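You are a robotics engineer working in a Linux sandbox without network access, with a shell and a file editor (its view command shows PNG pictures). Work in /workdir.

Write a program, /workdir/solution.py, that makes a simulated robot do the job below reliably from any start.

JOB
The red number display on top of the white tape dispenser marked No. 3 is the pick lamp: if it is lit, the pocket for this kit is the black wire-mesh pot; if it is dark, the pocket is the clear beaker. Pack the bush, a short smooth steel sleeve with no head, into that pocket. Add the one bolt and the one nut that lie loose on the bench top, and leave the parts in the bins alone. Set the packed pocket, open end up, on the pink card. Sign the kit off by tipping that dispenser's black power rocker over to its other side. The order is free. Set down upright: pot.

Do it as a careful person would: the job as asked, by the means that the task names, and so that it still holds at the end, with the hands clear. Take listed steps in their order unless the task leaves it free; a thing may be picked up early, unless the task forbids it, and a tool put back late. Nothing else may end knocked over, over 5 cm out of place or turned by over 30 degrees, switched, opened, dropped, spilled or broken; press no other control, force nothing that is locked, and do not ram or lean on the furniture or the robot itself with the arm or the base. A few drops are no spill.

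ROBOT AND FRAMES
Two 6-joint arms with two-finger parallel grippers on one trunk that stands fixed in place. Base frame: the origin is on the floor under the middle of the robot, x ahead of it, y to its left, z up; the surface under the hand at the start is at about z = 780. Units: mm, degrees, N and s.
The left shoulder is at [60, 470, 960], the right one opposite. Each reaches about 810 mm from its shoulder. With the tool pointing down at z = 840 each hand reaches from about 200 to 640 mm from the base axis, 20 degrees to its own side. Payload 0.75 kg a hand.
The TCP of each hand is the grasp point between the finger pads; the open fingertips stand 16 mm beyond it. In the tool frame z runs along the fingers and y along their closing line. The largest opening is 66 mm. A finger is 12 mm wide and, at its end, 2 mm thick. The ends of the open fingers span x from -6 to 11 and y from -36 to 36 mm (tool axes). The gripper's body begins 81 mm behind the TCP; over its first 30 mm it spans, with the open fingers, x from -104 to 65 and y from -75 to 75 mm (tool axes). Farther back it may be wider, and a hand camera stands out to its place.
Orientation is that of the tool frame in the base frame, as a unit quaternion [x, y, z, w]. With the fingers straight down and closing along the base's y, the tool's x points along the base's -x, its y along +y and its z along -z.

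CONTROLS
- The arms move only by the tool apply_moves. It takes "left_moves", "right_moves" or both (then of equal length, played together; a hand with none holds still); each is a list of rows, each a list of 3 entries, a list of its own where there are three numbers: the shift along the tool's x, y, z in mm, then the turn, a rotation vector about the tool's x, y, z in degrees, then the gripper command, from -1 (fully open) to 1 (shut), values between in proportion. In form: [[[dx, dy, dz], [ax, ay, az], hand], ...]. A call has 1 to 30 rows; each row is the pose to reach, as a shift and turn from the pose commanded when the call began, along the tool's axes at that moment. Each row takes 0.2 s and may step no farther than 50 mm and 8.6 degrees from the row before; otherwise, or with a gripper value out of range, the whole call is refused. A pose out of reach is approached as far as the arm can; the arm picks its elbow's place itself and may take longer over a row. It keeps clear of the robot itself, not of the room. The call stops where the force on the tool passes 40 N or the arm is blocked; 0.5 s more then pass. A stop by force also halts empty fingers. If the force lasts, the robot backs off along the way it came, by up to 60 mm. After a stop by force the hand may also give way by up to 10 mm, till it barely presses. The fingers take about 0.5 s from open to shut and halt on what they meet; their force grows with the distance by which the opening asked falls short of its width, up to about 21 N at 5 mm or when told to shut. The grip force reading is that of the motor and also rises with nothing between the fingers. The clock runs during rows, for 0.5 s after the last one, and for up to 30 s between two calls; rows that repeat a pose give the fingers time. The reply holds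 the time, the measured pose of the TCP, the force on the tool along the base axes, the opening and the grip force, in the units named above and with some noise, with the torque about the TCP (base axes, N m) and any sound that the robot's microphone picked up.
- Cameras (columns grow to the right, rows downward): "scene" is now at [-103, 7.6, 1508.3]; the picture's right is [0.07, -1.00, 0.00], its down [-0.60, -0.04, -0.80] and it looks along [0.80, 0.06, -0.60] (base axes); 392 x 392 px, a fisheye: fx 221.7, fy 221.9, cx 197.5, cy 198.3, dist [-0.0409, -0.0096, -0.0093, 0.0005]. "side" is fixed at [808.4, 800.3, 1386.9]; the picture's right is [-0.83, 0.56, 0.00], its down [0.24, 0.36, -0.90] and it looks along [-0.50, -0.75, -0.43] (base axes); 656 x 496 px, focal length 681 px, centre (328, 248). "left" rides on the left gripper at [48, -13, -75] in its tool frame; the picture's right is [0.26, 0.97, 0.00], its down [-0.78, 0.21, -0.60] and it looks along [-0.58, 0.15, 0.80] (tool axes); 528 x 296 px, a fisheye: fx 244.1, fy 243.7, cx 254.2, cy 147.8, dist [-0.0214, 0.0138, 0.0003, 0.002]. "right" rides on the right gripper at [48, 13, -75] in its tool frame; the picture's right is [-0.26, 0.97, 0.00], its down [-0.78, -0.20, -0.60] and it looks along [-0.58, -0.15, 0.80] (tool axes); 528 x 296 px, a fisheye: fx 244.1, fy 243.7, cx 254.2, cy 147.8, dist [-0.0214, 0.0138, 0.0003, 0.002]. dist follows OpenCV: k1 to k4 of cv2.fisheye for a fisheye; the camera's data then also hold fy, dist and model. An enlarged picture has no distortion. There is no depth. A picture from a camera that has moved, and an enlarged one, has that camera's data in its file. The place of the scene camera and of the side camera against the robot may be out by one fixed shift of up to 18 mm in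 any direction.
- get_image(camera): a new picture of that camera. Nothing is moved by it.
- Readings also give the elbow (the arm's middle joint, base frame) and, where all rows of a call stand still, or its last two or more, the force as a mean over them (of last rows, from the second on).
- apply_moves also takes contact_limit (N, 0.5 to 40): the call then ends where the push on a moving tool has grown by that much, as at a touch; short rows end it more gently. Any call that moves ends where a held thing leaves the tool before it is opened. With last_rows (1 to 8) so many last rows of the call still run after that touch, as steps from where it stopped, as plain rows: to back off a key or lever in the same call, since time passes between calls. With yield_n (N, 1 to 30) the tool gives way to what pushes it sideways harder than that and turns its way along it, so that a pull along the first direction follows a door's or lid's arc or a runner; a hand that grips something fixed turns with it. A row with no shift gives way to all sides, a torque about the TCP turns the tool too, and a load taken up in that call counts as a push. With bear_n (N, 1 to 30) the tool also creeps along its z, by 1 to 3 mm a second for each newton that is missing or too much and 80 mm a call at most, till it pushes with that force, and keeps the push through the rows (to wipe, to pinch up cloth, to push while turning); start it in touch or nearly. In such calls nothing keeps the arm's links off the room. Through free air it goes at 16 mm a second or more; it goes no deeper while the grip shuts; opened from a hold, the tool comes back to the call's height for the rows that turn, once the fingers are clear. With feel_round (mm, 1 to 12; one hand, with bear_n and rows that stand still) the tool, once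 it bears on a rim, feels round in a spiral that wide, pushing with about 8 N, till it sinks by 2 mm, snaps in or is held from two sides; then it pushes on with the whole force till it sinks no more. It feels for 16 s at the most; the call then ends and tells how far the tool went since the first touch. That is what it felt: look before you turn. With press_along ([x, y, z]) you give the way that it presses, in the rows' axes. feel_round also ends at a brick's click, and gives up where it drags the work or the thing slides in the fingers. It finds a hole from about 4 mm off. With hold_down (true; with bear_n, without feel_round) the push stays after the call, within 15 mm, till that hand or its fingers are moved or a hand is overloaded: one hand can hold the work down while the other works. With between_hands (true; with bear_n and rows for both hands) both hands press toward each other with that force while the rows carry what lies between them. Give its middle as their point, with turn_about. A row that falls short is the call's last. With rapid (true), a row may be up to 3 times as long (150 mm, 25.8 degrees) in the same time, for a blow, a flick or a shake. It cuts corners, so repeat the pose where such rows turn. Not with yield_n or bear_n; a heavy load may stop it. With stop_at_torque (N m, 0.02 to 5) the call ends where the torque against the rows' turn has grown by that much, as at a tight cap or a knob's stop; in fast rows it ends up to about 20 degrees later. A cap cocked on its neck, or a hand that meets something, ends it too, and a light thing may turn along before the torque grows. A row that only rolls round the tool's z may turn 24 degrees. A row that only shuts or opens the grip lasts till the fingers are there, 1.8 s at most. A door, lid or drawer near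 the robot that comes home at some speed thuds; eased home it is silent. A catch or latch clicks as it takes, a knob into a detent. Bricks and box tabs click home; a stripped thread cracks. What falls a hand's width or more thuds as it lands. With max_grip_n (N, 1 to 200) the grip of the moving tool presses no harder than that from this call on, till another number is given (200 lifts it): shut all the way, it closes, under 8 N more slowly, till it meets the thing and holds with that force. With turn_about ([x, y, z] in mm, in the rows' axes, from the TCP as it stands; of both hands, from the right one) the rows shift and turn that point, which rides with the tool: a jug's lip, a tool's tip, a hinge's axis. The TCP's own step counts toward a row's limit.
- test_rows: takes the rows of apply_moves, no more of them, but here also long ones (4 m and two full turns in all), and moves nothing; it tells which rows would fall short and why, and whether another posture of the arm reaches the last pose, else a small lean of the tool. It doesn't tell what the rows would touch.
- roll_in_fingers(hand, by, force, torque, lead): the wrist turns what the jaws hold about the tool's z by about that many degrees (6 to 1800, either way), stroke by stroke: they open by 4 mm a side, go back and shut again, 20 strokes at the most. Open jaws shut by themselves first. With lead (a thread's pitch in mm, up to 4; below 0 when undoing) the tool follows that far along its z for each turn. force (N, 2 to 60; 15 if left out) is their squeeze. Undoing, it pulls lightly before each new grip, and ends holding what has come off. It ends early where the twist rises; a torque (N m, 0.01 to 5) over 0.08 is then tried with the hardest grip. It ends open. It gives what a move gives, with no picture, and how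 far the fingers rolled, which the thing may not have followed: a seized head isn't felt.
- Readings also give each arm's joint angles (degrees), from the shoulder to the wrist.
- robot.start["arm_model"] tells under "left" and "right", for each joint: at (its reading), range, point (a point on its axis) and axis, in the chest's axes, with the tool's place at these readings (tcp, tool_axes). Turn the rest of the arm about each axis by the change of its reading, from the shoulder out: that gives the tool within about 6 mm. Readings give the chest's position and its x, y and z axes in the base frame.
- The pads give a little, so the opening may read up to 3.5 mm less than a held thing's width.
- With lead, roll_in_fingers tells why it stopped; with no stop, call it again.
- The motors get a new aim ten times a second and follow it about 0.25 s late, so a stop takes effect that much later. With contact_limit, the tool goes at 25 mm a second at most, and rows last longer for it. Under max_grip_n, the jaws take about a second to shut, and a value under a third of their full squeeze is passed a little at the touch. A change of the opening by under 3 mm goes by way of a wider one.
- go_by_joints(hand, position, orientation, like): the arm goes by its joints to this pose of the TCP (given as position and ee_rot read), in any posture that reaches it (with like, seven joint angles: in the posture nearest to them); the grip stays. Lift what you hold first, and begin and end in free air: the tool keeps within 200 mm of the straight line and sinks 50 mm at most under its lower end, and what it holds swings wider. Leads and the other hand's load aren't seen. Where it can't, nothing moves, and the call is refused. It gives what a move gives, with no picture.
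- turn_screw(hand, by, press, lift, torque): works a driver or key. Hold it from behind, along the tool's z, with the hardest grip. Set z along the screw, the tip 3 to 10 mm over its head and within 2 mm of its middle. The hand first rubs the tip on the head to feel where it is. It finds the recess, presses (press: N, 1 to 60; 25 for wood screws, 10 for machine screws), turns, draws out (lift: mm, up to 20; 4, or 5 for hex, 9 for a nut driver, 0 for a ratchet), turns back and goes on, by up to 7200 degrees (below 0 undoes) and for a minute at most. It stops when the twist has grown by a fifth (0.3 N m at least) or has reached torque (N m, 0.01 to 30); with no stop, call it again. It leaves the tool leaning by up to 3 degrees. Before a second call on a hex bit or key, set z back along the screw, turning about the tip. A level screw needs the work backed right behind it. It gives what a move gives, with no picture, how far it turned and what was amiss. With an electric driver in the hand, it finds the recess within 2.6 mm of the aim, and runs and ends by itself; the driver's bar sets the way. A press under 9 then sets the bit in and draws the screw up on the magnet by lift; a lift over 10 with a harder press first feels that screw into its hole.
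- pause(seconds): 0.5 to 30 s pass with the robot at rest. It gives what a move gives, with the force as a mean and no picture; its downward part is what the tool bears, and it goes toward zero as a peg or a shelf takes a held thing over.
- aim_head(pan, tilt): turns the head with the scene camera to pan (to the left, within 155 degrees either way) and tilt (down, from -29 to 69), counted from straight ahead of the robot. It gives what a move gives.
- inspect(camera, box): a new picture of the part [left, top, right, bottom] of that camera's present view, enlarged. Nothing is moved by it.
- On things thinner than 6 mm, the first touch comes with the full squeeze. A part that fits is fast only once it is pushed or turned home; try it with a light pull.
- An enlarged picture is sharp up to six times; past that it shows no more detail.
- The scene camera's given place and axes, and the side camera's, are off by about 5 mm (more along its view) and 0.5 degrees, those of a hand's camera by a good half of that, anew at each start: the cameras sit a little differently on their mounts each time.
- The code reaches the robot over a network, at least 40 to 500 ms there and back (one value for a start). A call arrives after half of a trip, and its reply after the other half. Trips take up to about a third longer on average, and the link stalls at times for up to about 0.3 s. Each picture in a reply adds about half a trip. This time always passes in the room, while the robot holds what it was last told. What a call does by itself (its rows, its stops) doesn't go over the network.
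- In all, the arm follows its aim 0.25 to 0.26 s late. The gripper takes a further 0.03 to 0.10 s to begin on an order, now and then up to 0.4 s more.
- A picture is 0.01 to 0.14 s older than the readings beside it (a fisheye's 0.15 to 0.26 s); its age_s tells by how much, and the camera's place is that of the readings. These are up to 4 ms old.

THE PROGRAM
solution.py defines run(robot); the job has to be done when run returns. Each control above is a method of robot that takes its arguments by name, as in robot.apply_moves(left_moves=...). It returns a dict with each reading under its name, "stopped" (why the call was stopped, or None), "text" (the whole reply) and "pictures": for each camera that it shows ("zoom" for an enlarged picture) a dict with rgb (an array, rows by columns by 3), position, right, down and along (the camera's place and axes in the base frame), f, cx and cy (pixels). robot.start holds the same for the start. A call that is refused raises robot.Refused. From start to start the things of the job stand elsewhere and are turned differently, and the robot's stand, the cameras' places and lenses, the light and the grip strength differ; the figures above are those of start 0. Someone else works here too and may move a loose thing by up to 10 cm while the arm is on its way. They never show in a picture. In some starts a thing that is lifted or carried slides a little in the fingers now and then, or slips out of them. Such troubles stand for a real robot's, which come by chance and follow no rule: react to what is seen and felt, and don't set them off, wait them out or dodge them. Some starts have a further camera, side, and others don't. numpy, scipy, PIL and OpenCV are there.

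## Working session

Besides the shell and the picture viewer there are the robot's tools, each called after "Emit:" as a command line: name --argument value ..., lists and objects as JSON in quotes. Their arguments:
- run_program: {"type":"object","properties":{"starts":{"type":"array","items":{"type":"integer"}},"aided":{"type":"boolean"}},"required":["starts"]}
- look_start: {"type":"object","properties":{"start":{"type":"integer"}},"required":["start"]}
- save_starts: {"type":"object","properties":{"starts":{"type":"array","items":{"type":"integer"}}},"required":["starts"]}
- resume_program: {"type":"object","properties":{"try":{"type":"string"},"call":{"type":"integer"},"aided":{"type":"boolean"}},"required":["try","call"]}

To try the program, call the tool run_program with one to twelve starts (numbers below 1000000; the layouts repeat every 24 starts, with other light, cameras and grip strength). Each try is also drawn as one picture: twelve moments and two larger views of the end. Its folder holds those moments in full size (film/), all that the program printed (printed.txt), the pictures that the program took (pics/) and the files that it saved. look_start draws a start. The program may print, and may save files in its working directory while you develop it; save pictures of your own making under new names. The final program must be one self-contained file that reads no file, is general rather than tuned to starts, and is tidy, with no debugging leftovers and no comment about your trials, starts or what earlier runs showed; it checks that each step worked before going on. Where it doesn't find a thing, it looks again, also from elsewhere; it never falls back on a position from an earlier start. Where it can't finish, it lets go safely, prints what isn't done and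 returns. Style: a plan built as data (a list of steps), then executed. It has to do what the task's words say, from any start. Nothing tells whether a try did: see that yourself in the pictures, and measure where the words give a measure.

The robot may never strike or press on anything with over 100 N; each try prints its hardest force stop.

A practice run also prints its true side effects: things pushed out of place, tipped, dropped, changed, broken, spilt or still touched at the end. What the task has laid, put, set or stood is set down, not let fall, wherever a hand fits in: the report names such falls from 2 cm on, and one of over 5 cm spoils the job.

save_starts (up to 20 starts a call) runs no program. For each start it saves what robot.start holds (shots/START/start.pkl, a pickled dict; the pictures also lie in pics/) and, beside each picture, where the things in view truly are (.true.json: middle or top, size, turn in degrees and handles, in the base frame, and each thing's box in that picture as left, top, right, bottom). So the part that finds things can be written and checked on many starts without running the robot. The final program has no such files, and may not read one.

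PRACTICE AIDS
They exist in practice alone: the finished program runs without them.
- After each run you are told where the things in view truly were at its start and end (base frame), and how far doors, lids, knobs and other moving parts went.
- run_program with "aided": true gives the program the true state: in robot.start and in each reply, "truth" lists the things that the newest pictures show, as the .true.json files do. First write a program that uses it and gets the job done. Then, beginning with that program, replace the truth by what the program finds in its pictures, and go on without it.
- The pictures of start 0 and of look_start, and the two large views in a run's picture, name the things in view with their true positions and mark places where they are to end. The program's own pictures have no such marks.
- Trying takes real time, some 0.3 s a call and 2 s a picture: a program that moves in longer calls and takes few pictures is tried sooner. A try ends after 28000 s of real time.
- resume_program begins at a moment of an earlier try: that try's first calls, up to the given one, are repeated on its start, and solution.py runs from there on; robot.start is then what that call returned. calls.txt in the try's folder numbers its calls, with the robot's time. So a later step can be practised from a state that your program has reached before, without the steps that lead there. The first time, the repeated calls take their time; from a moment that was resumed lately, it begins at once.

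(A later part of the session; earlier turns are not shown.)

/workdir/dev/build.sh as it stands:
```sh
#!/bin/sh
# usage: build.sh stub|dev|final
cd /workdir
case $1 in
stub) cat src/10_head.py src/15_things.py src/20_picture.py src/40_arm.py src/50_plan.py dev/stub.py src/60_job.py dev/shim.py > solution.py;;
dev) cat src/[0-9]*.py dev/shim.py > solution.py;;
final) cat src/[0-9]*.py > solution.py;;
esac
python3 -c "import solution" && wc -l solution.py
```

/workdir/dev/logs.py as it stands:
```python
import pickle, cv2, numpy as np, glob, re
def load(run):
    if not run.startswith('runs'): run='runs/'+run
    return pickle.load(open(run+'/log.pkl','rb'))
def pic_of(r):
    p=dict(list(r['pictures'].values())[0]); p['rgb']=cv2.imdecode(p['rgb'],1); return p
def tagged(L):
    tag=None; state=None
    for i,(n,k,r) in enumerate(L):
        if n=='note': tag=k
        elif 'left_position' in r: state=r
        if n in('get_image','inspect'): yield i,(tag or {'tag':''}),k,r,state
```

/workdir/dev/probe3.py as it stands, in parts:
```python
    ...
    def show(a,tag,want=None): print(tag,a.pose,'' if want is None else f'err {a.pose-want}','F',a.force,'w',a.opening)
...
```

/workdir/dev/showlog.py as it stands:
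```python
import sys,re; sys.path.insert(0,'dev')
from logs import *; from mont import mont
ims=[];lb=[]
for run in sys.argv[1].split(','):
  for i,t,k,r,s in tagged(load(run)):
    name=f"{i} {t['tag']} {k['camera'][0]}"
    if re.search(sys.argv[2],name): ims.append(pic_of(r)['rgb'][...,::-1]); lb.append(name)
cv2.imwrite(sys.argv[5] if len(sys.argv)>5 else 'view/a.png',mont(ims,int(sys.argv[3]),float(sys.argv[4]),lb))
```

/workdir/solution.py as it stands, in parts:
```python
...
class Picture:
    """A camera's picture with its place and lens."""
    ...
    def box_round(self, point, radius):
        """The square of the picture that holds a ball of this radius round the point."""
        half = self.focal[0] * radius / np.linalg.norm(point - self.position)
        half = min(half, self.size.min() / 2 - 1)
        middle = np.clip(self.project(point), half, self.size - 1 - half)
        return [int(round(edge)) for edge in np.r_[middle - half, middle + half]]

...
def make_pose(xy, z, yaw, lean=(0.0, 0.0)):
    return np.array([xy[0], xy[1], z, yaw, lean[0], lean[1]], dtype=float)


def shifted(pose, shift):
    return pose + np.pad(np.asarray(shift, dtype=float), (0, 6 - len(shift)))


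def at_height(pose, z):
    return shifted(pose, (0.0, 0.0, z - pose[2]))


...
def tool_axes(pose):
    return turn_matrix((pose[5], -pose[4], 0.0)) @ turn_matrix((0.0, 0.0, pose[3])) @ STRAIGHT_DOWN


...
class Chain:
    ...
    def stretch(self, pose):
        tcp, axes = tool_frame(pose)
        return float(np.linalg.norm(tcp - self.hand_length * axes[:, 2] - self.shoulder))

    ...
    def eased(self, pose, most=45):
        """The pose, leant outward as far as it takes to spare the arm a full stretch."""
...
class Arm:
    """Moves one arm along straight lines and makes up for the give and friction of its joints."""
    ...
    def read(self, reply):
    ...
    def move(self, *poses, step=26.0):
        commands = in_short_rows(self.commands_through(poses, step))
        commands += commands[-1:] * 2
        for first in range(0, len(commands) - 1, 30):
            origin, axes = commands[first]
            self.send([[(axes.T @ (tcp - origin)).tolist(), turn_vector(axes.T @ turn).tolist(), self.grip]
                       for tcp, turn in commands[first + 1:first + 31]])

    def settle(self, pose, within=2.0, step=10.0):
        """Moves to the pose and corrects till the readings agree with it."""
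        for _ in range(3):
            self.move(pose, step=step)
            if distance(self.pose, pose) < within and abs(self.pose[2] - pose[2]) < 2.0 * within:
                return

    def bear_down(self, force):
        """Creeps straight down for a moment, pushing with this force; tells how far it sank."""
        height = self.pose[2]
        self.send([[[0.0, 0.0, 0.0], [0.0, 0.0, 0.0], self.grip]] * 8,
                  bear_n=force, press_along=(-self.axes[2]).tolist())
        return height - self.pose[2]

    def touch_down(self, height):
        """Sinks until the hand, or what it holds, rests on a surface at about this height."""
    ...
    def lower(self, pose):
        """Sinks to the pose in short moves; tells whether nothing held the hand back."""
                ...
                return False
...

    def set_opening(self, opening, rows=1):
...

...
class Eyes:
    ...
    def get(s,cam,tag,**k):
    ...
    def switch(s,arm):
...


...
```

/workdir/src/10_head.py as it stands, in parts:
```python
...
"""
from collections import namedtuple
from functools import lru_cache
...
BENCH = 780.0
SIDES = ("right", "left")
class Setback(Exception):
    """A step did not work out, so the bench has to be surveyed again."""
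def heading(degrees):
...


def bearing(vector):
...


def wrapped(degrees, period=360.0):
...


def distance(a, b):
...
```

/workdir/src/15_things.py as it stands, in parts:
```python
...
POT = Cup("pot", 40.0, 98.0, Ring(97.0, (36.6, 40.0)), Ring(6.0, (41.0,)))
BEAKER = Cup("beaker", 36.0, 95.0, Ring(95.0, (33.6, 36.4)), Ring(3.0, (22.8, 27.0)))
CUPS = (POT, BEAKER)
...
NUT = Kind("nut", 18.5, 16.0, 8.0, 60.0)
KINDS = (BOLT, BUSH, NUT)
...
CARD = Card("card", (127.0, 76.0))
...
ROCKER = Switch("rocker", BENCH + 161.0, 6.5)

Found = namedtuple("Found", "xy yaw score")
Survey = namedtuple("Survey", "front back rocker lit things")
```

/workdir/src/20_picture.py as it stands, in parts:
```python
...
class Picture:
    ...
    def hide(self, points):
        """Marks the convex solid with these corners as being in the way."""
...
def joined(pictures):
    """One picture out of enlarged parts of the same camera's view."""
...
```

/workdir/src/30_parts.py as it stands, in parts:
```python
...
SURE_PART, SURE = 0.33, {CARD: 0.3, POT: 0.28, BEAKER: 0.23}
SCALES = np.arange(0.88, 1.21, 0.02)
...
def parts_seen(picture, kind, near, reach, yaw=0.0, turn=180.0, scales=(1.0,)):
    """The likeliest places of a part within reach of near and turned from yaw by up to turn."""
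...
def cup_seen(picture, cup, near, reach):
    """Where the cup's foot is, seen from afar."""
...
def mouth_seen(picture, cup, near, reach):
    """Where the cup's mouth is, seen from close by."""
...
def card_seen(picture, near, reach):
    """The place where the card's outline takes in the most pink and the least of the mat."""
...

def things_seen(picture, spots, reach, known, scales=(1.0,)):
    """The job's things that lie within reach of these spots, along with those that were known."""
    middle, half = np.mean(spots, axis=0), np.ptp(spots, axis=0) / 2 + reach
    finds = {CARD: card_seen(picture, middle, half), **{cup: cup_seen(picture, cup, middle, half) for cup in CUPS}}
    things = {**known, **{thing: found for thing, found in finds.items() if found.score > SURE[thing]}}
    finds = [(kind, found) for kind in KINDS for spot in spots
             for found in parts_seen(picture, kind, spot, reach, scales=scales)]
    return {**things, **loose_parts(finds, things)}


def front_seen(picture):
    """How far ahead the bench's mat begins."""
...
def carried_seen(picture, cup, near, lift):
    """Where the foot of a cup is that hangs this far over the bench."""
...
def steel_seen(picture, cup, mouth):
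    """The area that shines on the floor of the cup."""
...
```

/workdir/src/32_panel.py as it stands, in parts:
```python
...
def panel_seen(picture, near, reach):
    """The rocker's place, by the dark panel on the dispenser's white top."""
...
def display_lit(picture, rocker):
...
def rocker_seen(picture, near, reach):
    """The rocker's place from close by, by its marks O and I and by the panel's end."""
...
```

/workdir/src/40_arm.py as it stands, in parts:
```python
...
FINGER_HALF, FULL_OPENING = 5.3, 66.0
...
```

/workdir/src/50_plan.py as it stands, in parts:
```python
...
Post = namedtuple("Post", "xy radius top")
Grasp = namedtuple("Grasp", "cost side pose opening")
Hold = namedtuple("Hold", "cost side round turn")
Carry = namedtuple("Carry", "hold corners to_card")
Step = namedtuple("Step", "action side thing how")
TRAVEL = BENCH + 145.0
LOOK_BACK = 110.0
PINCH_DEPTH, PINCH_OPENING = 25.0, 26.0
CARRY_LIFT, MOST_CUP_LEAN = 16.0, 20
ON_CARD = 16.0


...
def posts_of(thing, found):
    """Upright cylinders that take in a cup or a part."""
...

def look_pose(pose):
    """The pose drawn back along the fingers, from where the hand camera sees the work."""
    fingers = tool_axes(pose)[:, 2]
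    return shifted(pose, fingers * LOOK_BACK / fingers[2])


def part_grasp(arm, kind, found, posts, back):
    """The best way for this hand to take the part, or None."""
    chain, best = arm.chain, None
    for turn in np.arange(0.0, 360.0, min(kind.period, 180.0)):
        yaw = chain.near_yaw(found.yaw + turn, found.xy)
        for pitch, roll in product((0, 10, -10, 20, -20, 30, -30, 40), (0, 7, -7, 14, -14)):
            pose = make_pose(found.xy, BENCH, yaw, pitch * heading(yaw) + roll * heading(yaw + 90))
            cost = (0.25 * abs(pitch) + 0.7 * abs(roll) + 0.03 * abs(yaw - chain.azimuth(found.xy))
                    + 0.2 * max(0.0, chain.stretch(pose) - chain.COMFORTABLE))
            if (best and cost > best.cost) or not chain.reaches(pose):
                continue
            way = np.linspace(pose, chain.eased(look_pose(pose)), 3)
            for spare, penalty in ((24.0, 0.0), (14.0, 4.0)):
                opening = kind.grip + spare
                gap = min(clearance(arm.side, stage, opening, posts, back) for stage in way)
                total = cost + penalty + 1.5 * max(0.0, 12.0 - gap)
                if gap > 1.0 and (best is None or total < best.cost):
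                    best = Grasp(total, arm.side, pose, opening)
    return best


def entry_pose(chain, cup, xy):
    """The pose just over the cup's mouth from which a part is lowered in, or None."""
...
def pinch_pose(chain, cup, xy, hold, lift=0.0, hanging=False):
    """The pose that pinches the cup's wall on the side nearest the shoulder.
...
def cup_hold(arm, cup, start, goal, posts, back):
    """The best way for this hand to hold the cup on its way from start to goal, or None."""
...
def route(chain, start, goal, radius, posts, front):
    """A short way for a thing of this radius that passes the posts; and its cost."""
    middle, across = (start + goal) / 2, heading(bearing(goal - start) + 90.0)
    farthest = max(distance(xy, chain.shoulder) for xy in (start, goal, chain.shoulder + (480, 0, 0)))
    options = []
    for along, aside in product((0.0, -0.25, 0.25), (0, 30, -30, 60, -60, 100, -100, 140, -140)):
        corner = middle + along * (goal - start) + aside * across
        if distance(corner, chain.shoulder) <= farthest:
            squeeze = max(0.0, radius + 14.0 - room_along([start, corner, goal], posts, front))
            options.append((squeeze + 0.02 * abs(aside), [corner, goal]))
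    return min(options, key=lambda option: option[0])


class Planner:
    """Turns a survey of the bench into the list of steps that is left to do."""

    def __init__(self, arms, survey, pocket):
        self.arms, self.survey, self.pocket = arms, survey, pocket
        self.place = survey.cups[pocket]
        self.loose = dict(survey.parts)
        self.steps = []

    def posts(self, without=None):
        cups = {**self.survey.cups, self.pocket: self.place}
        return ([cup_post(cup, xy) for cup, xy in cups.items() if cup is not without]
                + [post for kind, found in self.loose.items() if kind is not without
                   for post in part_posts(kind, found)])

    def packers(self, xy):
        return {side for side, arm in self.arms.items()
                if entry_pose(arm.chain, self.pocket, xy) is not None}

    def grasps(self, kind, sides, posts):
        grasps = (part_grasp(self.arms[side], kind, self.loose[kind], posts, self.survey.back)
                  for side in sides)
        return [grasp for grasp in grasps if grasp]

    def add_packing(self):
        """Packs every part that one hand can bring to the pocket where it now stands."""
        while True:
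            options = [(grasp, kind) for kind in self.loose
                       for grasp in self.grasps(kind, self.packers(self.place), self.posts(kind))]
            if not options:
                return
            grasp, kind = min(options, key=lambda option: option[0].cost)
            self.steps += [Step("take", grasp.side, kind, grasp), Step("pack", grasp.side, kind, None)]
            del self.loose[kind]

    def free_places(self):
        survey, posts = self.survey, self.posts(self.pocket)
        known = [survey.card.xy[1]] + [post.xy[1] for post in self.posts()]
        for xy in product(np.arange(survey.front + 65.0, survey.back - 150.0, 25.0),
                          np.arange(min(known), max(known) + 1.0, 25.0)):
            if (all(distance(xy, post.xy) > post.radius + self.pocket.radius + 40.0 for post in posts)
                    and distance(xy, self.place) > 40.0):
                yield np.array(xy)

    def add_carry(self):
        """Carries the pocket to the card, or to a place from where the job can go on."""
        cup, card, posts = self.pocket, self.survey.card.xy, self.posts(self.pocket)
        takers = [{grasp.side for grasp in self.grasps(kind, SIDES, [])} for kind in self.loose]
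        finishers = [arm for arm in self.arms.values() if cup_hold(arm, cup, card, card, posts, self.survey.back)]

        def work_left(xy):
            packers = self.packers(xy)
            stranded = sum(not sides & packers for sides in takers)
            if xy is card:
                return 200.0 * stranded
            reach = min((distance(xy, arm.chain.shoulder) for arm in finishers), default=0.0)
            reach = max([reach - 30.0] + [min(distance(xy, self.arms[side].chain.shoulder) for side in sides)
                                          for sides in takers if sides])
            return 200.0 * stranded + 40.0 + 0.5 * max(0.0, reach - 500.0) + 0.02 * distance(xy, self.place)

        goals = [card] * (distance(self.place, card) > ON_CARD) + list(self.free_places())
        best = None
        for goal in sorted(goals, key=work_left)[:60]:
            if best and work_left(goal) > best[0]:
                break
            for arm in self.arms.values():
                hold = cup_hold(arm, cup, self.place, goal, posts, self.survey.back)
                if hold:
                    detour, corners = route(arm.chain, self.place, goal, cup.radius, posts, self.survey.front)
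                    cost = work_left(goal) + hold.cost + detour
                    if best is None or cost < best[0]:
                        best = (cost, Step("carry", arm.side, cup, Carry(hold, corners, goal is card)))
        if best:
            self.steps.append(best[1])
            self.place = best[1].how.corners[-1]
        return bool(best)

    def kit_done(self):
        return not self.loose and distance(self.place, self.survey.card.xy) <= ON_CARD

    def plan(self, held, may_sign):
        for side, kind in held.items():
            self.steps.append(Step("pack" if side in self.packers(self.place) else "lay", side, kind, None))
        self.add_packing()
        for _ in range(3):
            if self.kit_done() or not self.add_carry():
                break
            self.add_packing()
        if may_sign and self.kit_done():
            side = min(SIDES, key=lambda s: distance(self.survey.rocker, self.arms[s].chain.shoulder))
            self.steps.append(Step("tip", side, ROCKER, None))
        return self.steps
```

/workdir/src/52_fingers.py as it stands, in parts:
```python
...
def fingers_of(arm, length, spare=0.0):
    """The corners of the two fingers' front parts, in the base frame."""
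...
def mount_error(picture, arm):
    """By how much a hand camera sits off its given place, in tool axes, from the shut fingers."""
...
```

```bash
cd /workdir && python3 - <<'E'
def sub(f,a,b,n=1):
    s=open(f).read(); assert a in s,(f,a); open(f,'w').write(s.replace(a,b) if n==0 else s.replace(a,b,n))
f='src/50_plan.py'
sub(f,'Grasp = namedtuple("Grasp", "cost side pose opening")','Grasp = namedtuple("Grasp", "cost side pose opening found")')
sub(f,'"hold corners to_card"','"hold corners card"')
sub(f,'CARRY_LIFT, MOST_CUP_LEAN = 16.0, 20\nON_CARD = 16.0\n','CARRY_LIFT, MOST_CUP_LEAN = 28.0, 20\nON_CARD = (26.0, 14.0)      # along and across the card, from its middle\n')
sub(f,'''def look_pose(pose):
    """The pose drawn back along the fingers, from where the hand camera sees the work."""
    fingers = tool_axes(pose)[:, 2]
    return shifted(pose, fingers * LOOK_BACK / fingers[2])
''','''def on_card(xy, card):
    return bool((np.abs(heading([card.yaw, card.yaw + 90.0]) @ (xy - card.xy)) <= ON_CARD).all())


def look_pose(pose, height=LOOK_BACK):
    """The pose drawn back along the fingers, from where the hand camera sees the work."""
    fingers = tool_axes(pose)[:, 2]
    return shifted(pose, fingers * height / fingers[2])


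def search_pose(chain, xy):
    """A pose from which the hand camera sees the bench round this spot, or None."""
    azimuth = chain.azimuth(xy)
    for lean in (0.0, 15.0, 30.0, 45.0):
        pose = look_pose(make_pose(xy - 30.0 * heading(azimuth), BENCH, azimuth, lean * heading(azimuth)), 200.0)
        if chain.SHORTEST < chain.stretch(pose) < chain.COMFORTABLE:
            return pose
    return None
''')
sub(f,'''def part_grasp(arm, kind, found, posts, back):
    """The best way for this hand to take the part, or None."""''','''def part_grasp(arm, kind, found, posts, back, tried):
    """The best way for this hand to take the part, or None; ways tried before count against."""''')
sub(f,'''        for pitch, roll in product(''','''        repeats = sum(grasp.side == arm.side and abs(grasp.pose[3] - yaw) < 20.0
                      and distance(grasp.pose, found.xy) < 30.0 for grasp in tried)
        for pitch, roll in product(''')
sub(f,'''            cost = (0.25 * abs(pitch) + 0.7 * abs(roll) + 0.03 * abs(yaw - chain.azimuth(found.xy))
                    + 0.2 * max(0.0, chain.stretch(pose) - chain.COMFORTABLE))''','''            cost = (max(0.35 * pitch, -0.25 * pitch) + 0.7 * abs(roll) + 0.03 * abs(yaw - chain.azimuth(found.xy))
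                    + 0.2 * max(0.0, chain.stretch(pose) - chain.COMFORTABLE) + 6.0 * repeats ** 2)''')
sub(f,'Grasp(total, arm.side, pose, opening)','Grasp(total, arm.side, pose, opening, found)')
s=open(f).read(); s=s[:s.index('class Planner')]
s+='''class Planner:
    """Turns a survey of the bench into the list of steps that is left to do."""

    def __init__(self, arms, survey, pocket, tried):
        self.arms, self.survey, self.pocket, self.tried = arms, survey, pocket, tried
        self.things = dict(survey.things)
        self.steps = []

    @property
    def place(self):
        return self.things[self.pocket].xy

    @property
    def loose(self):
        return [kind for kind in KINDS if kind in self.things]

    def posts(self, without=None):
        return [post for thing, found in self.things.items() if thing not in (CARD, without)
                for post in posts_of(thing, found)]

    def shoulder_gap(self, side, xy):
        return distance(xy, self.arms[side].chain.shoulder)

    def nearest_side(self, xy):
        return min(SIDES, key=lambda side: self.shoulder_gap(side, xy))

    def packers(self, xy):
        return {side for side, arm in self.arms.items() if entry_pose(arm.chain, self.pocket, xy) is not None}

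    def grasps(self, kind, sides, posts):
        grasps = (part_grasp(self.arms[side], kind, self.things[kind], posts, self.survey.back, self.tried[kind])
                  for side in sides)
        return [grasp for grasp in grasps if grasp]

    def free_places(self, room, without=None):
        """Spots on the bench, between the things that are known, with this much room round them."""
        ys, posts = [found.xy[1] for found in self.things.values()] + [0.0], self.posts(without)
        spots = product(np.arange(self.survey.front + 65.0, self.survey.back - 150.0, 25.0),
                        np.arange(min(ys), max(ys) + 1.0, 25.0))
        return [np.array(xy) for xy in spots if all(distance(xy, post.xy) > post.radius + room for post in posts)]

    def laying(self, side, kind):
        """The step that lays a held part down, where both hands reach it if that can be."""
        def cost(xy):
            return max(self.shoulder_gap(other, xy) for other in SIDES) + 1e3 * (self.shoulder_gap(side, xy) > 530.0)

        return Step("lay", side, kind, min(self.free_places(80.0) or self.free_places(35.0), key=cost))

    def search(self, thing, handled):
        """Steps that look for a thing with the hand cameras: first where the head can't see."""
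        steps, things = [], self.things
        if handled and self.pocket in things:
            steps.append(Step("check", self.nearest_side(self.place), thing, self.place))
        shadows = [things[cup].xy + 60.0 * heading(bearing(things[cup].xy)) for cup in CUPS if cup in things]
        rows = np.linspace(self.survey.front + 60.0, self.survey.back - 90.0, 3)
        sweep = [np.array([x, y]) for y in (0.0, 170.0, 340.0, -170.0, -340.0, -510.0) for x in rows]
        for xy in shadows + sweep:
            side = self.nearest_side(xy)
            if search_pose(self.arms[side].chain, xy) is not None:
                steps.append(Step("seek", side, thing, xy))
        return steps

    def packing(self, side, kind):
        return [Step(action, side, kind, self.place) for action in ("pack", "check")]

    def add_packing(self):
        """Packs every part that one hand can bring to the pocket where it now stands."""
        while True:
            options = [(grasp, kind) for kind in self.loose
                       for grasp in self.grasps(kind, self.packers(self.place), self.posts(kind))]
            if not options:
                return
            grasp, kind = min(options, key=lambda option: option[0].cost)
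            self.steps += [Step("take", grasp.side, kind, grasp), *self.packing(grasp.side, kind)]
            del self.things[kind]

    def add_carry(self):
        """Carries the pocket to the card, or to a place from where the job can go on."""
        cup, card, posts, back = self.pocket, self.things[CARD], self.posts(self.pocket), self.survey.back
        takers = [{grasp.side for grasp in self.grasps(kind, SIDES, [])} for kind in self.loose]
        finishers = [side for side, arm in self.arms.items() if cup_hold(arm, cup, card.xy, card.xy, posts, back)]

        def work_left(xy):
            packers = self.packers(xy)
            stranded = sum(not sides & packers for sides in takers)
            if xy is card.xy:
                return 200.0 * stranded
            reach = min((self.shoulder_gap(side, xy) for side in finishers), default=0.0)
            reach = max([reach - 30.0] + [min(self.shoulder_gap(side, xy) for side in sides)
                                          for sides in takers if sides])
            return 200.0 * stranded + 40.0 + 0.5 * max(0.0, reach - 500.0) + 0.02 * distance(xy, self.place)

        goals = [xy for xy in self.free_places(cup.radius + 40.0, cup) if distance(xy, self.place) > 40.0]
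        best = None
        for goal in sorted([card.xy] * (not on_card(self.place, card)) + goals, key=work_left)[:60]:
            if best and work_left(goal) > best[0]:
                break
            for arm in self.arms.values():
                hold = cup_hold(arm, cup, self.place, goal, posts, back)
                if hold:
                    detour, corners = route(arm.chain, self.place, goal, cup.radius, posts, self.survey.front)
                    cost = work_left(goal) + hold.cost + detour
                    if best is None or cost < best[0]:
                        best = (cost, Carry(hold, corners, card if goal is card.xy else None))
        if best:
            self.steps.append(Step("carry", best[1].hold.side, cup, best[1]))
            self.things[cup] = self.things[cup]._replace(xy=best[1].corners[-1])
        return bool(best)

    def kit_done(self):
        return not self.loose and on_card(self.place, self.things[CARD])

    def plan(self, held, may_sign):
        for side, kind in held.items():
            if side not in self.packers(self.place):
                return [self.laying(side, kind)]
            self.steps += self.packing(side, kind)
        self.add_packing()
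        for _ in range(3):
            if self.kit_done() or not self.add_carry():
                break
            self.add_packing()
        if may_sign and self.kit_done():
            self.steps.append(Step("tip", self.nearest_side(self.survey.rocker), ROCKER, self.survey.rocker))
        return self.steps
'''
s=s.replace('30.0 * heading(azimuth), BENCH, azimuth','30.0 * heading(azimuth), BENCH, azimuth').replace("[corner, goal]))\n    return min(options","[start, corner, goal]))\n    return min(options")
open(f,'w').write(s)
E
cat > src/55_eyes.py <<'E'


class Eyes:
    """Takes pictures with the head's and the hands' cameras and tells what they show."""

    HEAD_TURNS = ((0.0, 48.0), (10.0, 42.0), (-10.0, 52.0))
    SPOTS = np.array(list(product((315.0, 525.0), np.arange(-520.0, 321.0, 210.0))))

    def __init__(self, robot, arms):
        self.robot, self.arms = robot, arms
        self.head = None
        self.mount_errors = {}

    def whole(self, camera):
        return Picture(self.robot.get_image(camera=camera)["pictures"][camera])

    def lens(self, camera):
        """An earlier picture of this camera, put where the camera now is."""
        if camera not in self.arms:
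            return self.head
        start, arm = self.robot.start, self.arms[camera]
        picture = Picture(start["pictures"][camera])
        turn = arm.axes @ Rotation.from_quat(start[camera + "_ee_rot"]).as_matrix().T
        picture.position = arm.tcp + turn @ (picture.position - start[camera + "_position"])
        picture.axes = turn @ picture.axes
        return picture

    def enlarged(self, camera, xy, z, radius):
        box = self.lens(camera).box_round(np.r_[xy[:2], z], radius)
        return Picture(self.robot.inspect(camera=camera, box=box)["pictures"]["zoom"])

    def calibrate(self, arm):
        self.mount_errors[arm.side] = mount_error(self.enlarged(arm.side, arm.pose, arm.pose[2], 25.0), arm)

    def from_hand(self, arm, *area):
        """The hand camera's picture, or an area of it, with the fingers marked as in the way."""
        picture = self.enlarged(arm.side, *area) if area else self.whole(arm.side)
        picture.position -= arm.axes @ self.mount_errors[arm.side]
        for finger in fingers_of(arm, 76.0, 1.0):
            picture.hide(finger)
        return picture

    def dispenser(self):
        """The rocker's place and whether the display is lit."""
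        for camera, y in product(("scene", *SIDES), (200.0, -100.0, -400.0)):
            rough = panel_seen(self.enlarged(camera, (660.0, y), PANEL_TOP, 200.0), (660.0, y), (150.0, 200.0))
            if rough.score > 0.55:
                picture = self.enlarged(camera, rough.xy + DISPLAY / 2, PANEL_TOP, 120.0)
                rocker = panel_seen(picture, rough.xy, 15.0)
                return rocker.xy, display_lit(picture, rocker)
        raise Setback("the tape dispenser is not in sight")

    def survey(self, attempt, known, mirages):
        """What the head sees of the bench; each attempt turns it another way."""
        pan, tilt = self.HEAD_TURNS[attempt % len(self.HEAD_TURNS)]
        self.robot.aim_head(pan=pan, tilt=tilt)
        self.head = self.whole("scene")
        rocker, lit = self.dispenser()
        picture = joined([self.enlarged("scene", (410.0, y), BENCH, 175.0) for y in np.arange(-520.0, 300.0, 200.0)])
        things = things_seen(picture, self.SPOTS, 108.0, known, mirages)
        return Survey(front_seen(picture), rocker[0] - 20.0, rocker, lit, things)

    def things_from_hand(self, arm, xy, known):
        picture = self.from_hand(arm, xy, BENCH, 150.0)
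        return things_seen(picture, [xy], 95.0, known, [], SCALES[2:-3:3])

    def part_from_hand(self, arm, kind, near, reach, turn, sunk=0.0):
        """The part close to where it is expected, or None; the hand is lower than read by sunk."""
        picture = self.from_hand(arm, near.xy, BENCH + 5.0, reach + kind.length / 2 + 8.0)
        picture.position[2] -= sunk
        finds = parts_seen(picture, kind, near.xy, reach, near.yaw, turn, SCALES[::2])
        return max((found for found in finds if found.score > 0.21), default=None,
                   key=lambda found: found.score - 0.002 * distance(found.xy, near.xy))

    def cup_from_hand(self, arm, cup, near, reach):
        found = mouth_seen(self.from_hand(arm), cup, near, 110.0)
        if found.score < 0.24 or distance(found.xy, near) > reach:
            raise Setback(f"the {cup.name} is not where it was seen")
        return found.xy

    def steel_inside(self, arm, cup, mouth):
        return steel_seen(self.from_hand(arm, mouth, BENCH, 62.0), cup, mouth)

    def rocker_from_hand(self, arm, near, reach):
        found = rocker_seen(self.from_hand(arm, near, ROCKER.top, reach + 30.0), near, reach)
        return found.xy if found.score > 0.38 else None

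    def way_to_card(self, cup, card):
        """From the carried cup's foot to the card's middle as the head sees them, or None."""
        picture = self.enlarged("scene", card.xy, BENCH, 170.0)
        foot, card = carried_seen(picture, cup, card.xy, CARRY_LIFT), card_seen(picture, card.xy, 100.0)
        return card.xy - foot.xy if foot.score > 0.05 and card.score > 0.25 else None

    def stands_near(self, cup, xy):
        """Where the head sees the cup standing, and the card round about."""
        picture = self.enlarged("scene", xy, BENCH + 30.0, 150.0)
        found = cup_seen(picture, cup, xy, 40.0)
        if found.score < SURE[cup]:
            raise Setback(f"the {cup.name} does not stand where it was set down")
        return found.xy, card_seen(picture, xy, 60.0)
E
python3 - <<'E'
def sub(f,a,b,n=1):
    s=open(f).read(); assert a in s,(f,a); open(f,'w').write(s.replace(a,b) if n==0 else s.replace(a,b,n))
f='/workdir/src/30_parts.py'
sub(f,'''def things_seen(picture, spots, reach, known, scales=(1.0,)):
    """The job's things that lie within reach of these spots, along with those that were known."""''','''def things_seen(picture, spots, reach, known, mirages, scales=(1.0,)):
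    """The known things and those in reach of the spots; mirages are finds that proved false."""''')
sub(f,'''             for found in parts_seen(picture, kind, spot, reach, scales=scales)]''','''             for found in parts_seen(picture, kind, spot, reach, scales=scales)
             if all(distance(found.xy, xy) > 12.0 for other, xy in mirages if other is kind)]''')
sub('/workdir/src/10_head.py','from collections import namedtuple','from collections import Counter, defaultdict, namedtuple')
E
cat > src/60_job.py <<'E'


# ---------------------------------------------------------------------------- the job

class Job:
    """Carries out the steps of a plan and keeps track of what is done."""

    def __init__(self, robot):
        self.arms = {side: Arm(robot, side) for side in SIDES}
        self.eyes = Eyes(robot, self.arms)
        self.survey, self.attempts = None, 0
        self.lit_at_first, self.pocket = None, None
        self.held = {}                      # side: the part in that hand
        self.packed, self.steel = set(), 0.0
        self.tried = defaultdict(list)      # part: the grasps used on it
        self.searches = Counter()
        self.spotted = {}                   # what a hand camera found since the last survey
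        self.mirages = []

    # Planning

    def planner(self):
        return Planner(self.arms, self.survey, self.pocket, self.tried)

    def look_over(self):
        for arm in self.arms.values():
            self.park(arm)
        known, self.spotted, self.attempts = self.spotted, {}, self.attempts + 1
        self.survey = self.eyes.survey(self.attempts - 1, known, self.mirages)
        for kind in self.held.values():
            self.survey.things.pop(kind, None)
        if self.pocket is None:
            self.lit_at_first = self.survey.lit
            self.pocket = POT if self.survey.lit else BEAKER

    def make_plan(self):
        """The steps that are left to do, as far as they can be told from a new survey."""
        blind = [side for side in SIDES if side not in self.eyes.mount_errors]
        if blind:
            return [Step("calibrate", side, CAMERA, None) for side in blind]
        self.look_over()
        at_hand = {*self.survey.things, *self.held.values(), *self.packed}
        missing = [thing for thing in (self.pocket, CARD, *KINDS) if thing not in at_hand]
        for thing in missing:
            if self.searches[thing] < 3:
                self.searches[thing] += 1
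                return self.planner().search(thing, bool(self.tried[thing]))
        if self.pocket in missing or CARD in missing:
            return []
        return self.planner().plan(self.held, not missing and self.survey.lit == self.lit_at_first)

    def execute(self, step):
        if step.action == "seek" and (step.thing in self.spotted or step.thing in self.packed):
            return
        print(f"{step.side} hand: {step.action} the {step.thing.name}")
        for side, arm in self.arms.items():
            if side != step.side:
                self.park(arm)
        getattr(self, step.action)(self.arms[step.side], step.thing, step.how)

    def undone(self):
        """What the last survey shows to be left of the job."""
        if self.survey is None:
            return ["the whole job"]
        things = self.survey.things
        left = [f"packing the {kind.name}" for kind in KINDS if kind not in self.packed or kind in things]
        if not (self.pocket in things and CARD in things and on_card(things[self.pocket].xy, things[CARD])):
            left.append(f"setting the {self.pocket.name} on the card")
        return left + ["tipping the rocker"] * (self.survey.lit == self.lit_at_first)

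    # Moving about

    def travel(self, arm, pose):
        """Goes above everything to the pose, turning the hand well clear of the bench's back."""
        if arm.pose[2] < TRAVEL - 10.0:
            arm.move(arm.chain.eased(at_height(arm.pose, TRAVEL)))
        ends = [arm.pose, arm.chain.eased(at_height(pose, max(pose[2], TRAVEL)))]
        corners = []
        if self.survey and abs(pose[3] - arm.pose[3]) > 15.0:
            corners = [shifted(end, (min(0.0, self.survey.back - 170.0 - end[0]),)) for end in ends]
        arm.move(*corners, ends[1], pose)

    def park(self, arm):
        """Clears the head's view: the empty hand goes home, a part stays low over the bench."""
        if arm.opening < 3.0:
            self.held.pop(arm.side, None)
        if arm.side in self.held:
            aside = arm.pose[:2] - 170.0 * heading(arm.chain.azimuth(arm.pose))
            aside[0] = max(aside[0], self.survey.front + 70.0)
            if arm.side == "left":
                aside[1] = min(aside[1], self.survey.rocker[1] - 40.0)
            self.travel(arm, make_pose(aside, TRAVEL, arm.chain.azimuth(aside)))
        elif distance(arm.pose, arm.home) > 30.0 or arm.pose[2] < arm.home[2] - 40.0:
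            self.travel(arm, arm.home)

    def still_holds(self, arm, kind):
        if not 0.55 * kind.grip < arm.opening < kind.grip + 9.5:
            raise Setback(f"the {kind.name} is not in the {arm.side} hand")

    # The steps

    def calibrate(self, arm, *_):
        arm.move(arm.home)
        arm.set_opening(0.0)
        self.eyes.calibrate(arm)

    def seek(self, arm, thing, xy):
        self.travel(arm, search_pose(arm.chain, xy))
        things = self.eyes.things_from_hand(arm, xy, self.survey.things)
        if thing in things:
            self.spotted = {**self.survey.things, thing: things[thing]}

    def take(self, arm, kind, grasp):
        def aimed(found):
            turn = wrapped(found.yaw - grasp.found.yaw, min(kind.period, 180.0))
            if abs(turn) > 30.0:
                raise Setback(f"the {kind.name} has been turned")
            return shifted(grasp.pose, (*(found.xy - grasp.found.xy), 0.0, turn))

        def seen(near, reach, turn):
            found = self.eyes.part_from_hand(arm, kind, near, reach, turn)
            if found is None:
                self.mirages.append((kind, grasp.found.xy))
                raise Setback(f"the {kind.name} is not where it was seen")
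            return found

        self.tried[kind].append(grasp)
        ground = BENCH + 0.12 * np.linalg.norm(grasp.pose[4:])
        arm.set_opening(grasp.opening)
        self.travel(arm, arm.chain.eased(look_pose(grasp.pose)))
        found = seen(grasp.found, 45.0, 180.0)
        arm.move(look_pose(aimed(found), 30.0))
        for _ in range(3):
            found = seen(found, 20.0, 15.0)
            arm.settle(look_pose(aimed(found), 16.5))
            arm.move(at_height(aimed(found), ground + 9.0), step=4.0)
            arm.touch_down(ground)
            found = self.eyes.part_from_hand(arm, kind, found, 16.0, 15.0, arm.pose[2] - ground - 1.2) or found
            along, across = heading([arm.pose[3], arm.pose[3] + 90.0]) @ (found.xy - arm.pose[:2])
            if abs(along) < 3.0 and abs(across) < min(6.0, (grasp.opening - kind.grip) / 2 - 2.0):
                break
            arm.move(look_pose(arm.pose, 22.0), step=10.0)
        self.held[arm.side] = kind
        arm.set_opening(0.0, rows=4)
        self.still_holds(arm, kind)
        self.packed.discard(kind)
        arm.move(look_pose(arm.pose, 22.0), step=6.0)
        self.still_holds(arm, kind)
        arm.move(arm.chain.eased(look_pose(aimed(found))))
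        self.still_holds(arm, kind)

    def pack(self, arm, kind, place):
        cup, rim = self.pocket, BENCH + self.pocket.height
        entry = entry_pose(arm.chain, cup, place)
        self.travel(arm, arm.chain.eased(at_height(entry, TRAVEL)))
        self.still_holds(arm, kind)
        entry[:2] = self.eyes.cup_from_hand(arm, cup, place, 45.0)
        arm.settle(entry)
        entry[:2] = self.eyes.cup_from_hand(arm, cup, entry[:2], 20.0)
        if distance(entry, arm.pose) > 2.0:
            arm.settle(entry)
        self.still_holds(arm, kind)
        if not arm.lower(at_height(entry, rim - (34.0 if kind is NUT else 40.0))) and arm.pose[2] > rim - 15.0:
            raise Setback(f"the {kind.name} does not go into the {cup.name}")
        self.still_holds(arm, kind)
        arm.set_opening(arm.opening + 6.0)
        arm.move(at_height(entry, rim - 22.0), step=8.0)
        arm.set_opening(0.0)
        if arm.opening > 3.0:
            raise Setback(f"the {kind.name} has stayed in the hand")
        self.packed.add(self.held.pop(arm.side))
        arm.move(entry, step=12.0)

    def check(self, arm, kind, place):
        """Looks into the pocket: a part that has gone in adds to the steel on its floor."""
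        azimuth = arm.chain.azimuth(place)
        self.travel(arm, arm.chain.eased(make_pose(place, TRAVEL, azimuth - np.copysign(90.0, azimuth))))
        before, self.steel = self.steel, self.eyes.steel_inside(
            arm, self.pocket, self.eyes.cup_from_hand(arm, self.pocket, place, 45.0))
        if self.steel > before + 25.0:
            self.packed.add(kind)
        elif kind in self.packed:
            raise Setback(f"the {kind.name} does not show in the {self.pocket.name}")

    def lay(self, arm, kind, xy):
        self.travel(arm, arm.chain.eased(make_pose(xy, BENCH + 35.0, arm.chain.azimuth(xy))))
        arm.touch_down(BENCH + 8.0)
        arm.set_opening(arm.opening + 12.0)
        del self.held[arm.side]

    def carry(self, arm, cup, how):
        def pinch(xy, lift=0.0, hanging=False):
            return pinch_pose(arm.chain, cup, xy, how.hold, lift, hanging)

        start, *corners = how.corners
        arm.set_opening(PINCH_OPENING)
        self.travel(arm, arm.chain.eased(pinch(start, PINCH_DEPTH + 47.0)))
        xy = self.eyes.cup_from_hand(arm, cup, start, 45.0)
        arm.settle(pinch(xy, PINCH_DEPTH + 12.0))
        xy = self.eyes.cup_from_hand(arm, cup, xy, 20.0)
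        if not arm.lower(pinch(xy)):
            raise Setback(f"the fingers do not go over the {cup.name}'s rim")
        arm.set_opening(0.0)
        if not 0.9 < arm.opening < 8.0:
            arm.set_opening(PINCH_OPENING)
            raise Setback(f"the {cup.name} is not in the {arm.side} hand")
        bias, standing = xy - start, arm.pose[2]
        try:
            arm.settle(shifted(arm.pose, (0.0, 0.0, CARRY_LIFT)), within=2.5, step=6.0)
            for corner in corners:
                arm.move(pinch(corner + bias, CARRY_LIFT, True), step=14.0)
            way = self.eyes.way_to_card(cup, how.card) if how.card else None
            if way is not None and np.linalg.norm(way) < 45.0:
                bias += way
                arm.move(pinch(corners[-1] + bias, CARRY_LIFT, True), step=8.0)
            arm.move(pinch(corners[-1] + bias, 14.0, True), step=5.0)
        finally:
            self.set_down(arm, standing)
        self.park(arm)
        xy, card = self.eyes.stands_near(cup, corners[-1])
        if how.card and not on_card(xy, card):
            raise Setback(f"the {cup.name} is not on the middle of the card")

    def set_down(self, arm, height):
        """Stands the cup that the hand holds, if it still does, on what is under it."""
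        if arm.opening > 0.9:
            arm.touch_down(height + 2.0)
            arm.set_opening(PINCH_OPENING)
        arm.move(shifted(arm.pose, (0.0, 0.0, PINCH_DEPTH + 12.0)), step=10.0)

    def tip(self, arm, switch, rocker):
        """Presses the rocker's raised end with the shut fingers, the hand camera beyond them."""
        raised = np.array([0.0, -switch.half if self.lit_at_first else switch.half])
        azimuth = arm.chain.azimuth(rocker)
        stance = arm.chain.eased(make_pose(rocker, switch.top + 10.0, azimuth + np.copysign(160.0, azimuth),
                                           30.0 * heading(azimuth)), 20)

        def pressing(xy, back, lift):
            pose = np.r_[xy + raised, switch.top + lift, stance[3:]]
            return shifted(pose, -tool_axes(pose) @ (-FINGER_HALF, 0.0, back))

        arm.set_opening(0.0)
        self.travel(arm, at_height(pressing(rocker, 150.0, 0.0), switch.top + 120.0))
        try:
            for back, short, reach in ((90.0, 0.0, 45.0), (35.0, 6.0, 16.0), (0.0, 13.0, 10.0)):
                arm.settle(pressing(rocker - short * heading(azimuth), back, 13.0), step=14.0)
                rocker = self.eyes.rocker_from_hand(arm, rocker, reach)
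                if rocker is None:
                    raise Setback("the rocker is not where it was seen")
            arm.settle(pressing(rocker, 0.0, 12.0), within=1.2, step=6.0)
            for force in (4.0, 4.0, 5.0):
                arm.bear_down(force)
                if "click" in arm.heard:
                    break
        finally:
            arm.move(shifted(arm.pose, (0.0, 0.0, 15.0)), look_pose(arm.pose, 100.0), step=14.0)

    def let_go(self, arm):
        """Lays down what the hand still holds and takes the hand away."""
        if arm.side in self.held:
            self.execute(self.planner().laying(arm.side, self.held[arm.side]))
        self.park(arm)


def run(robot):
    job = Job(robot)
    for _ in range(24):
        try:
            steps = job.make_plan()
            if not steps:
                break
            for step in steps:
                job.execute(step)
        except (Setback, robot.Refused) as setback:
            print(f"setback: {setback}")
    for arm in job.arms.values():
        try:
            job.let_go(arm)
        except (Setback, robot.Refused) as setback:
            print(f"setback: {setback}")
    print("not done: " + ", ".join(job.undone()) if job.undone() else "the kit is packed and signed off")
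E
cat >> src/15_things.py <<'E'
E
python3 - <<'E'
f='/workdir/src/15_things.py'
s=open(f).read()
s=s.replace('Found = namedtuple','CAMERA = namedtuple("Camera", "name")("camera")\n\nFound = namedtuple')
open(f,'w').write(s)
E
cat > dev/shim.py <<'E'


# ---- development shim: logs every call
import pickle as _pk, builtins as _bi, functools as _ft
_LOG=[]
class _Logged:
    def __init__(s,robot): s._r=robot; s.Refused=robot.Refused; s.start=robot.start; s._add('start',{},robot.start)
    def _add(s,name,k,r):
        r=dict(r); r['pictures']={c:{**p,'rgb':cv2.imencode('.png',p['rgb'])[1]} for c,p in r.get('pictures',{}).items() if name in('start','get_image','inspect')}
        _LOG.append((name,k,r))
    def __getattr__(s,name):
        def call(**k):
            r=getattr(s._r,name)(**k); s._add(name,k,r); return r
        return call
def note(tag,**k): _LOG.append(('note',{'tag':tag,**k},{}))
_TXT=[]
def _plain(v):
    if isinstance(v,Arm): return v.side
    if hasattr(v,'name'): return v.name
    if isinstance(v,Picture): return 'pic'
    if isinstance(v,dict): return {_plain(a):_plain(b) for a,b in v.items()}
    if isinstance(v,(tuple,list)): return [_plain(x) for x in v]
    if isinstance(v,np.ndarray): return np.round(v,1).tolist()
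    if isinstance(v,float): return round(float(v),2)
    return v
def print(*a):
    t=' '.join(map(str,a)); _TXT.append(f'[{len(_LOG)}] {t}'); _LOG.append(('print',{'text':t},{}))
    if 'hand:' not in t: _bi.print(f'[{len(_LOG)}]',t)
def _wrap(f,name,tag):
    def g(*a,**k):
        if tag:
            arm=next((x for x in a if isinstance(x,Arm)),None)
            note(name,args=_plain(a[1:]),**({'pose':arm.pose,'opening':arm.opening} if arm else {}))
        r=f(*a,**k); _TXT.append(f'   [{len(_LOG)}] {name} {_plain(r)}'); _LOG.append(('result',{'name':name,'value':_plain(r)},{})); return r
    return g
for _n in 'calibrate survey things_from_hand part_from_hand cup_from_hand steel_inside rocker_from_hand way_to_card stands_near'.split():
    setattr(Eyes,_n,_wrap(getattr(Eyes,_n),_n,True))
for _n in 'mount_error mouth_seen rocker_seen carried_seen'.split(): globals()[_n]=_wrap(globals()[_n],_n,False)
_run=run
def run(robot):
    try: _run(_Logged(robot))
    finally: _pk.dump(_LOG,open('log.pkl','wb')); open('trace.txt','w').write('\n'.join(_TXT)+'\n')
E
dev/build.sh dev; python3 -m pyflakes solution.py 2>/dev/null | head
```

```text
1415 solution.py
```

Emit:
run_program --starts '[48,64]'

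```text
start 48: the program ran to its end; ended at 1169 s after 524 calls; force stops 0; side effects: none; picture: runs/014_start48/film.png
truly, at the start (base frame, mm): steel spacer middle [409.0, -343.0, 785.0], turned -24.0 degrees; pen pot middle [519.0, -233.0, 829.0], turned -28.0 degrees; bolt middle [330.0, -247.0, 789.0], turned 177.0 degrees; nut middle [343.0, -285.0, 784.0], turned 41.0 degrees; index card middle [402.0, -73.0, 781.0], turned -80.0 degrees; third dispenser power switch middle [698.0, 279.0, 939.0], turned to 7.0 degrees (shut -7.0, open 7.0)
truly, at the end (base frame, mm): steel spacer middle [421.0, -93.0, 791.0], turned 33.0 degrees; pen pot middle [406.0, -71.0, 831.0], turned -6.0 degrees; bolt middle [413.0, -76.0, 794.0], turned -122.0 degrees; nut middle [392.0, -62.0, 790.0], turned 166.0 degrees; index card middle [402.0, -73.0, 781.0], turned -80.0 degrees; third dispenser power switch middle [698.0, 279.0, 939.0], turned to 7.0 degrees (shut -7.0, open 7.0); lab beaker middle [493.0, -469.0, 827.0], turned -90.0 degrees
truly, parts that move: third dispenser power switch turns from -7 (shut) to 7 (open) degrees: 7 at the start, 7 to 7 on the way, 7 at the end; pressure roller wheel turns from 0 (shut) to 360 (open) degrees: 1.3 at the start, 1.3 to 1.3 on the way, 1.3 at the end; third dispenser mode switch turns from -7 (shut) to 7 (open) degrees: -7 at the start, -7 to -7 on the way, -7 at the end; third dispenser reel hub turns from 0 (shut) to 360 (open) degrees: 0 at the start, 0 to 0 on the way, 0 at the end; third dispenser long length key slides from 0 (shut) to 2 (open) mm: -0 at the start, -0 to -0 on the way, -0 at the end; third dispenser short length key slides from 0 (shut) to 2 (open) mm: -0 at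 the start, -0 to -0 on the way, -0 at the end; third dispenser feed key slides from 0 (shut) to 2 (open) mm: -0 at the start, -0 to -0 on the way, -0 at the end; third dispenser tab length key slides from 0 (shut) to 2 (open) mm: -0 at the start, -0 to -0 on the way, -0 at the end
[233] setback: the rocker is not where it was seen
[257] setback: the rocker is not where it was seen
[281] setback: the rocker is not where it was seen
[306] setback: the rocker is not where it was seen
[330] setback: the rocker is not where it was seen
[354] setback: the rocker is not where it was seen
[378] setback: the rocker is not where it was seen
[402] setback: the rocker is not where it was seen
[426] setback: the rocker is not where it was seen
[450] setback: the rocker is not where it was seen
[474] setback: the rocker is not where it was seen
[498] setback: the rocker is not where it was seen
[522] setback: the rocker is not where it was seen
[546] setback: the rocker is not where it was seen
[572] setback: the rocker is not where it was seen
[596] setback: the rocker is not where it was seen
[620] setback: the rocker is not where it was seen
[644] setback: the rocker is not where it was seen
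[668] setback: the rocker is not where it was seen
[692] setback: the rocker is not where it was seen
[716] setback: the rocker is not where it was seen
[740] setback: the rocker is not where it was seen
[764] setback: the rocker is not where it was seen
[767] not done: tipping the rocker

start 64: the program ran to its end; ended at 376 s after 187 calls; force stops 0; side effects: none; picture: runs/014_start64/film.png
truly, at the start (base frame, mm): steel spacer middle [421.0, -265.0, 785.0], turned 107.0 degrees; pen pot middle [335.0, -205.0, 829.0], turned 83.0 degrees; bolt middle [402.0, -110.0, 789.0], turned 153.0 degrees; nut middle [363.0, -299.0, 784.0], turned 95.0 degrees; index card middle [376.0, 57.0, 781.0], turned 2.0 degrees; third dispenser power switch middle [648.0, 279.0, 939.0], turned to 7.0 degrees (shut -7.0, open 7.0)
truly, at the end (base frame, mm): steel spacer middle [364.0, 41.0, 791.0], turned 65.0 degrees; pen pot middle [375.0, 56.0, 831.0], turned 104.0 degrees; bolt middle [379.0, 62.0, 792.0], turned 106.0 degrees; nut middle [359.0, 73.0, 790.0], turned 71.0 degrees; index card middle [375.0, 54.0, 781.0], turned 2.0 degrees; third dispenser power switch middle [648.0, 279.0, 939.0], turned to -7.0 degrees (shut -7.0, open 7.0); lab beaker middle [443.0, -447.0, 827.0], turned -90.0 degrees
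truly, parts that move: third dispenser power switch turns from -7 (shut) to 7 (open) degrees: 7 at the start, -7 to 7 on the way, -7 at the end; pressure roller wheel turns from 0 (shut) to 360 (open) degrees: 1.3 at the start, 1.3 to 1.3 on the way, 1.3 at the end; third dispenser mode switch turns from -7 (shut) to 7 (open) degrees: -7 at the start, -7 to -7 on the way, -7 at the end; third dispenser reel hub turns from 0 (shut) to 360 (open) degrees: 0 at the start, 0 to 0 on the way, -0 at the end; third dispenser feed key slides from 0 (shut) to 2 (open) mm: -0 at the start, -0 to -0 on the way, -0 at the end; third dispenser roller knob turns from -70 (shut) to 70 (open) degrees: 70 at the start, 70 to 70 on the way, 70 at the end; third dispenser tab length key slides from 0 (shut) to 2 (open) mm: -0 at the start, -0 to -0 on the way, -0 at the end; third dispenser short length key slides from 0 (shut) to 2 (open) mm: -0 at the start, -0 to -0 on the way, -0 at the end
[156] setback: the bolt is not where it was seen
[296] the kit is packed and signed off
```

```bash
cd /workdir && ls runs/014_start48; head -62 runs/014_start48/trace.txt | cut -c1-170 | grep -v survey; python3 dev/showlog.py 014_start48 '^2[0-5]\d rocker|steel' 5 0.9
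```

```text
calls.txt
film
film.png
log.pkl
pics
printed.txt
solution.py
trace.txt
[1] right hand: calibrate the camera
   [6] mount_error [-3.0, -0.4, 0.0]
   [7] calibrate None
[8] left hand: calibrate the camera
   [13] mount_error [-1.2, -0.0, -0.0]
   [14] calibrate None
[26] right hand: take the bush
   [31] part_from_hand [[415.7, -346.7], -20.0, np.float32(0.63994867)]
   [35] part_from_hand [[410.7, -342.7], -17.5, np.float32(0.61879677)]
   [43] part_from_hand [[410.7, -341.0], -17.5, np.float32(0.4597603)]
[47] right hand: pack the bush
   [52] mouth_seen [[522.4, -235.8], 0.0, 0.49]
   [53] cup_from_hand [522.4, -235.8]
   [59] mouth_seen [[515.2, -233.4], 0.0, 0.37]
   [60] cup_from_hand [515.2, -233.4]
[70] right hand: check the bush
   [75] mouth_seen [[522.4, -235.0], 0.0, 0.4]
   [76] cup_from_hand [522.4, -235.0]
   [79] steel_inside 199.04
[80] right hand: take the nut
   [85] part_from_hand [[351.7, -285.7], -10.81, np.float32(0.75984776)]
   [89] part_from_hand [[345.7, -281.7], -10.81, np.float32(0.72154313)]
   [97] part_from_hand [[344.4, -280.4], -10.81, np.float32(0.63892174)]
[101] right hand: pack the nut
   [106] mouth_seen [[520.8, -240.6], 0.0, 0.5]
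   [107] cup_from_hand [520.8, -240.6]
   [111] mouth_seen [[514.4, -238.2], 0.0, 0.39]
   [112] cup_from_hand [514.4, -238.2]
[122] right hand: check the nut
   [127] mouth_seen [[522.4, -238.2], 0.0, 0.38]
   [128] cup_from_hand [522.4, -238.2]
   [131] steel_inside 401.92
[132] right hand: take the bolt
   [137] part_from_hand [[336.0, -247.0], 183.45, np.float32(0.5292008)]
   [141] part_from_hand [[330.7, -243.0], 183.45, np.float32(0.42031804)]
   [150] part_from_hand [[331.1, -242.0], 184.83, np.float32(0.47000778)]
[154] right hand: pack the bolt
   [159] mouth_seen [[520.8, -243.8], 0.0, 0.44]
   [160] cup_from_hand [520.8, -243.8]
   [164] mouth_seen [[514.4, -241.4], 0.0, 0.35]
   [165] cup_from_hand [514.4, -241.4]
[175] right hand: check the bolt
   [180] mouth_seen [[520.0, -245.4], 0.0, 0.4]
   [181] cup_from_hand [520.0, -245.4]
   [184] steel_inside 880.0
[185] right hand: carry the pot
   [191] mouth_seen [[520.8, -247.8], 0.0, 0.42]
   [192] cup_from_hand [520.8, -247.8]
   [196] mouth_seen [[515.2, -242.2], 0.0, 0.39]
   [197] cup_from_hand [515.2, -242.2]
   [207] carried_seen [[412.0, -81.0], 0.0, 0.17]
   [208] way_to_card [12.0, 17.0]
   [221] stands_near [[427.0, -62.0], [[424.0, -64.0], 100.0, 0.55]]
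[222] left hand: tip the rocker
   [229] rocker_seen [[740.5, 258.2], 0.0, 0.34]
   [230] rocker_from_hand None
[232] setback: the rocker is not where it was seen
[246] left hand: tip the rocker
   [253] rocker_seen [[740.2, 257.5], 0.0, 0.33]
   [254] rocker_from_hand None
```

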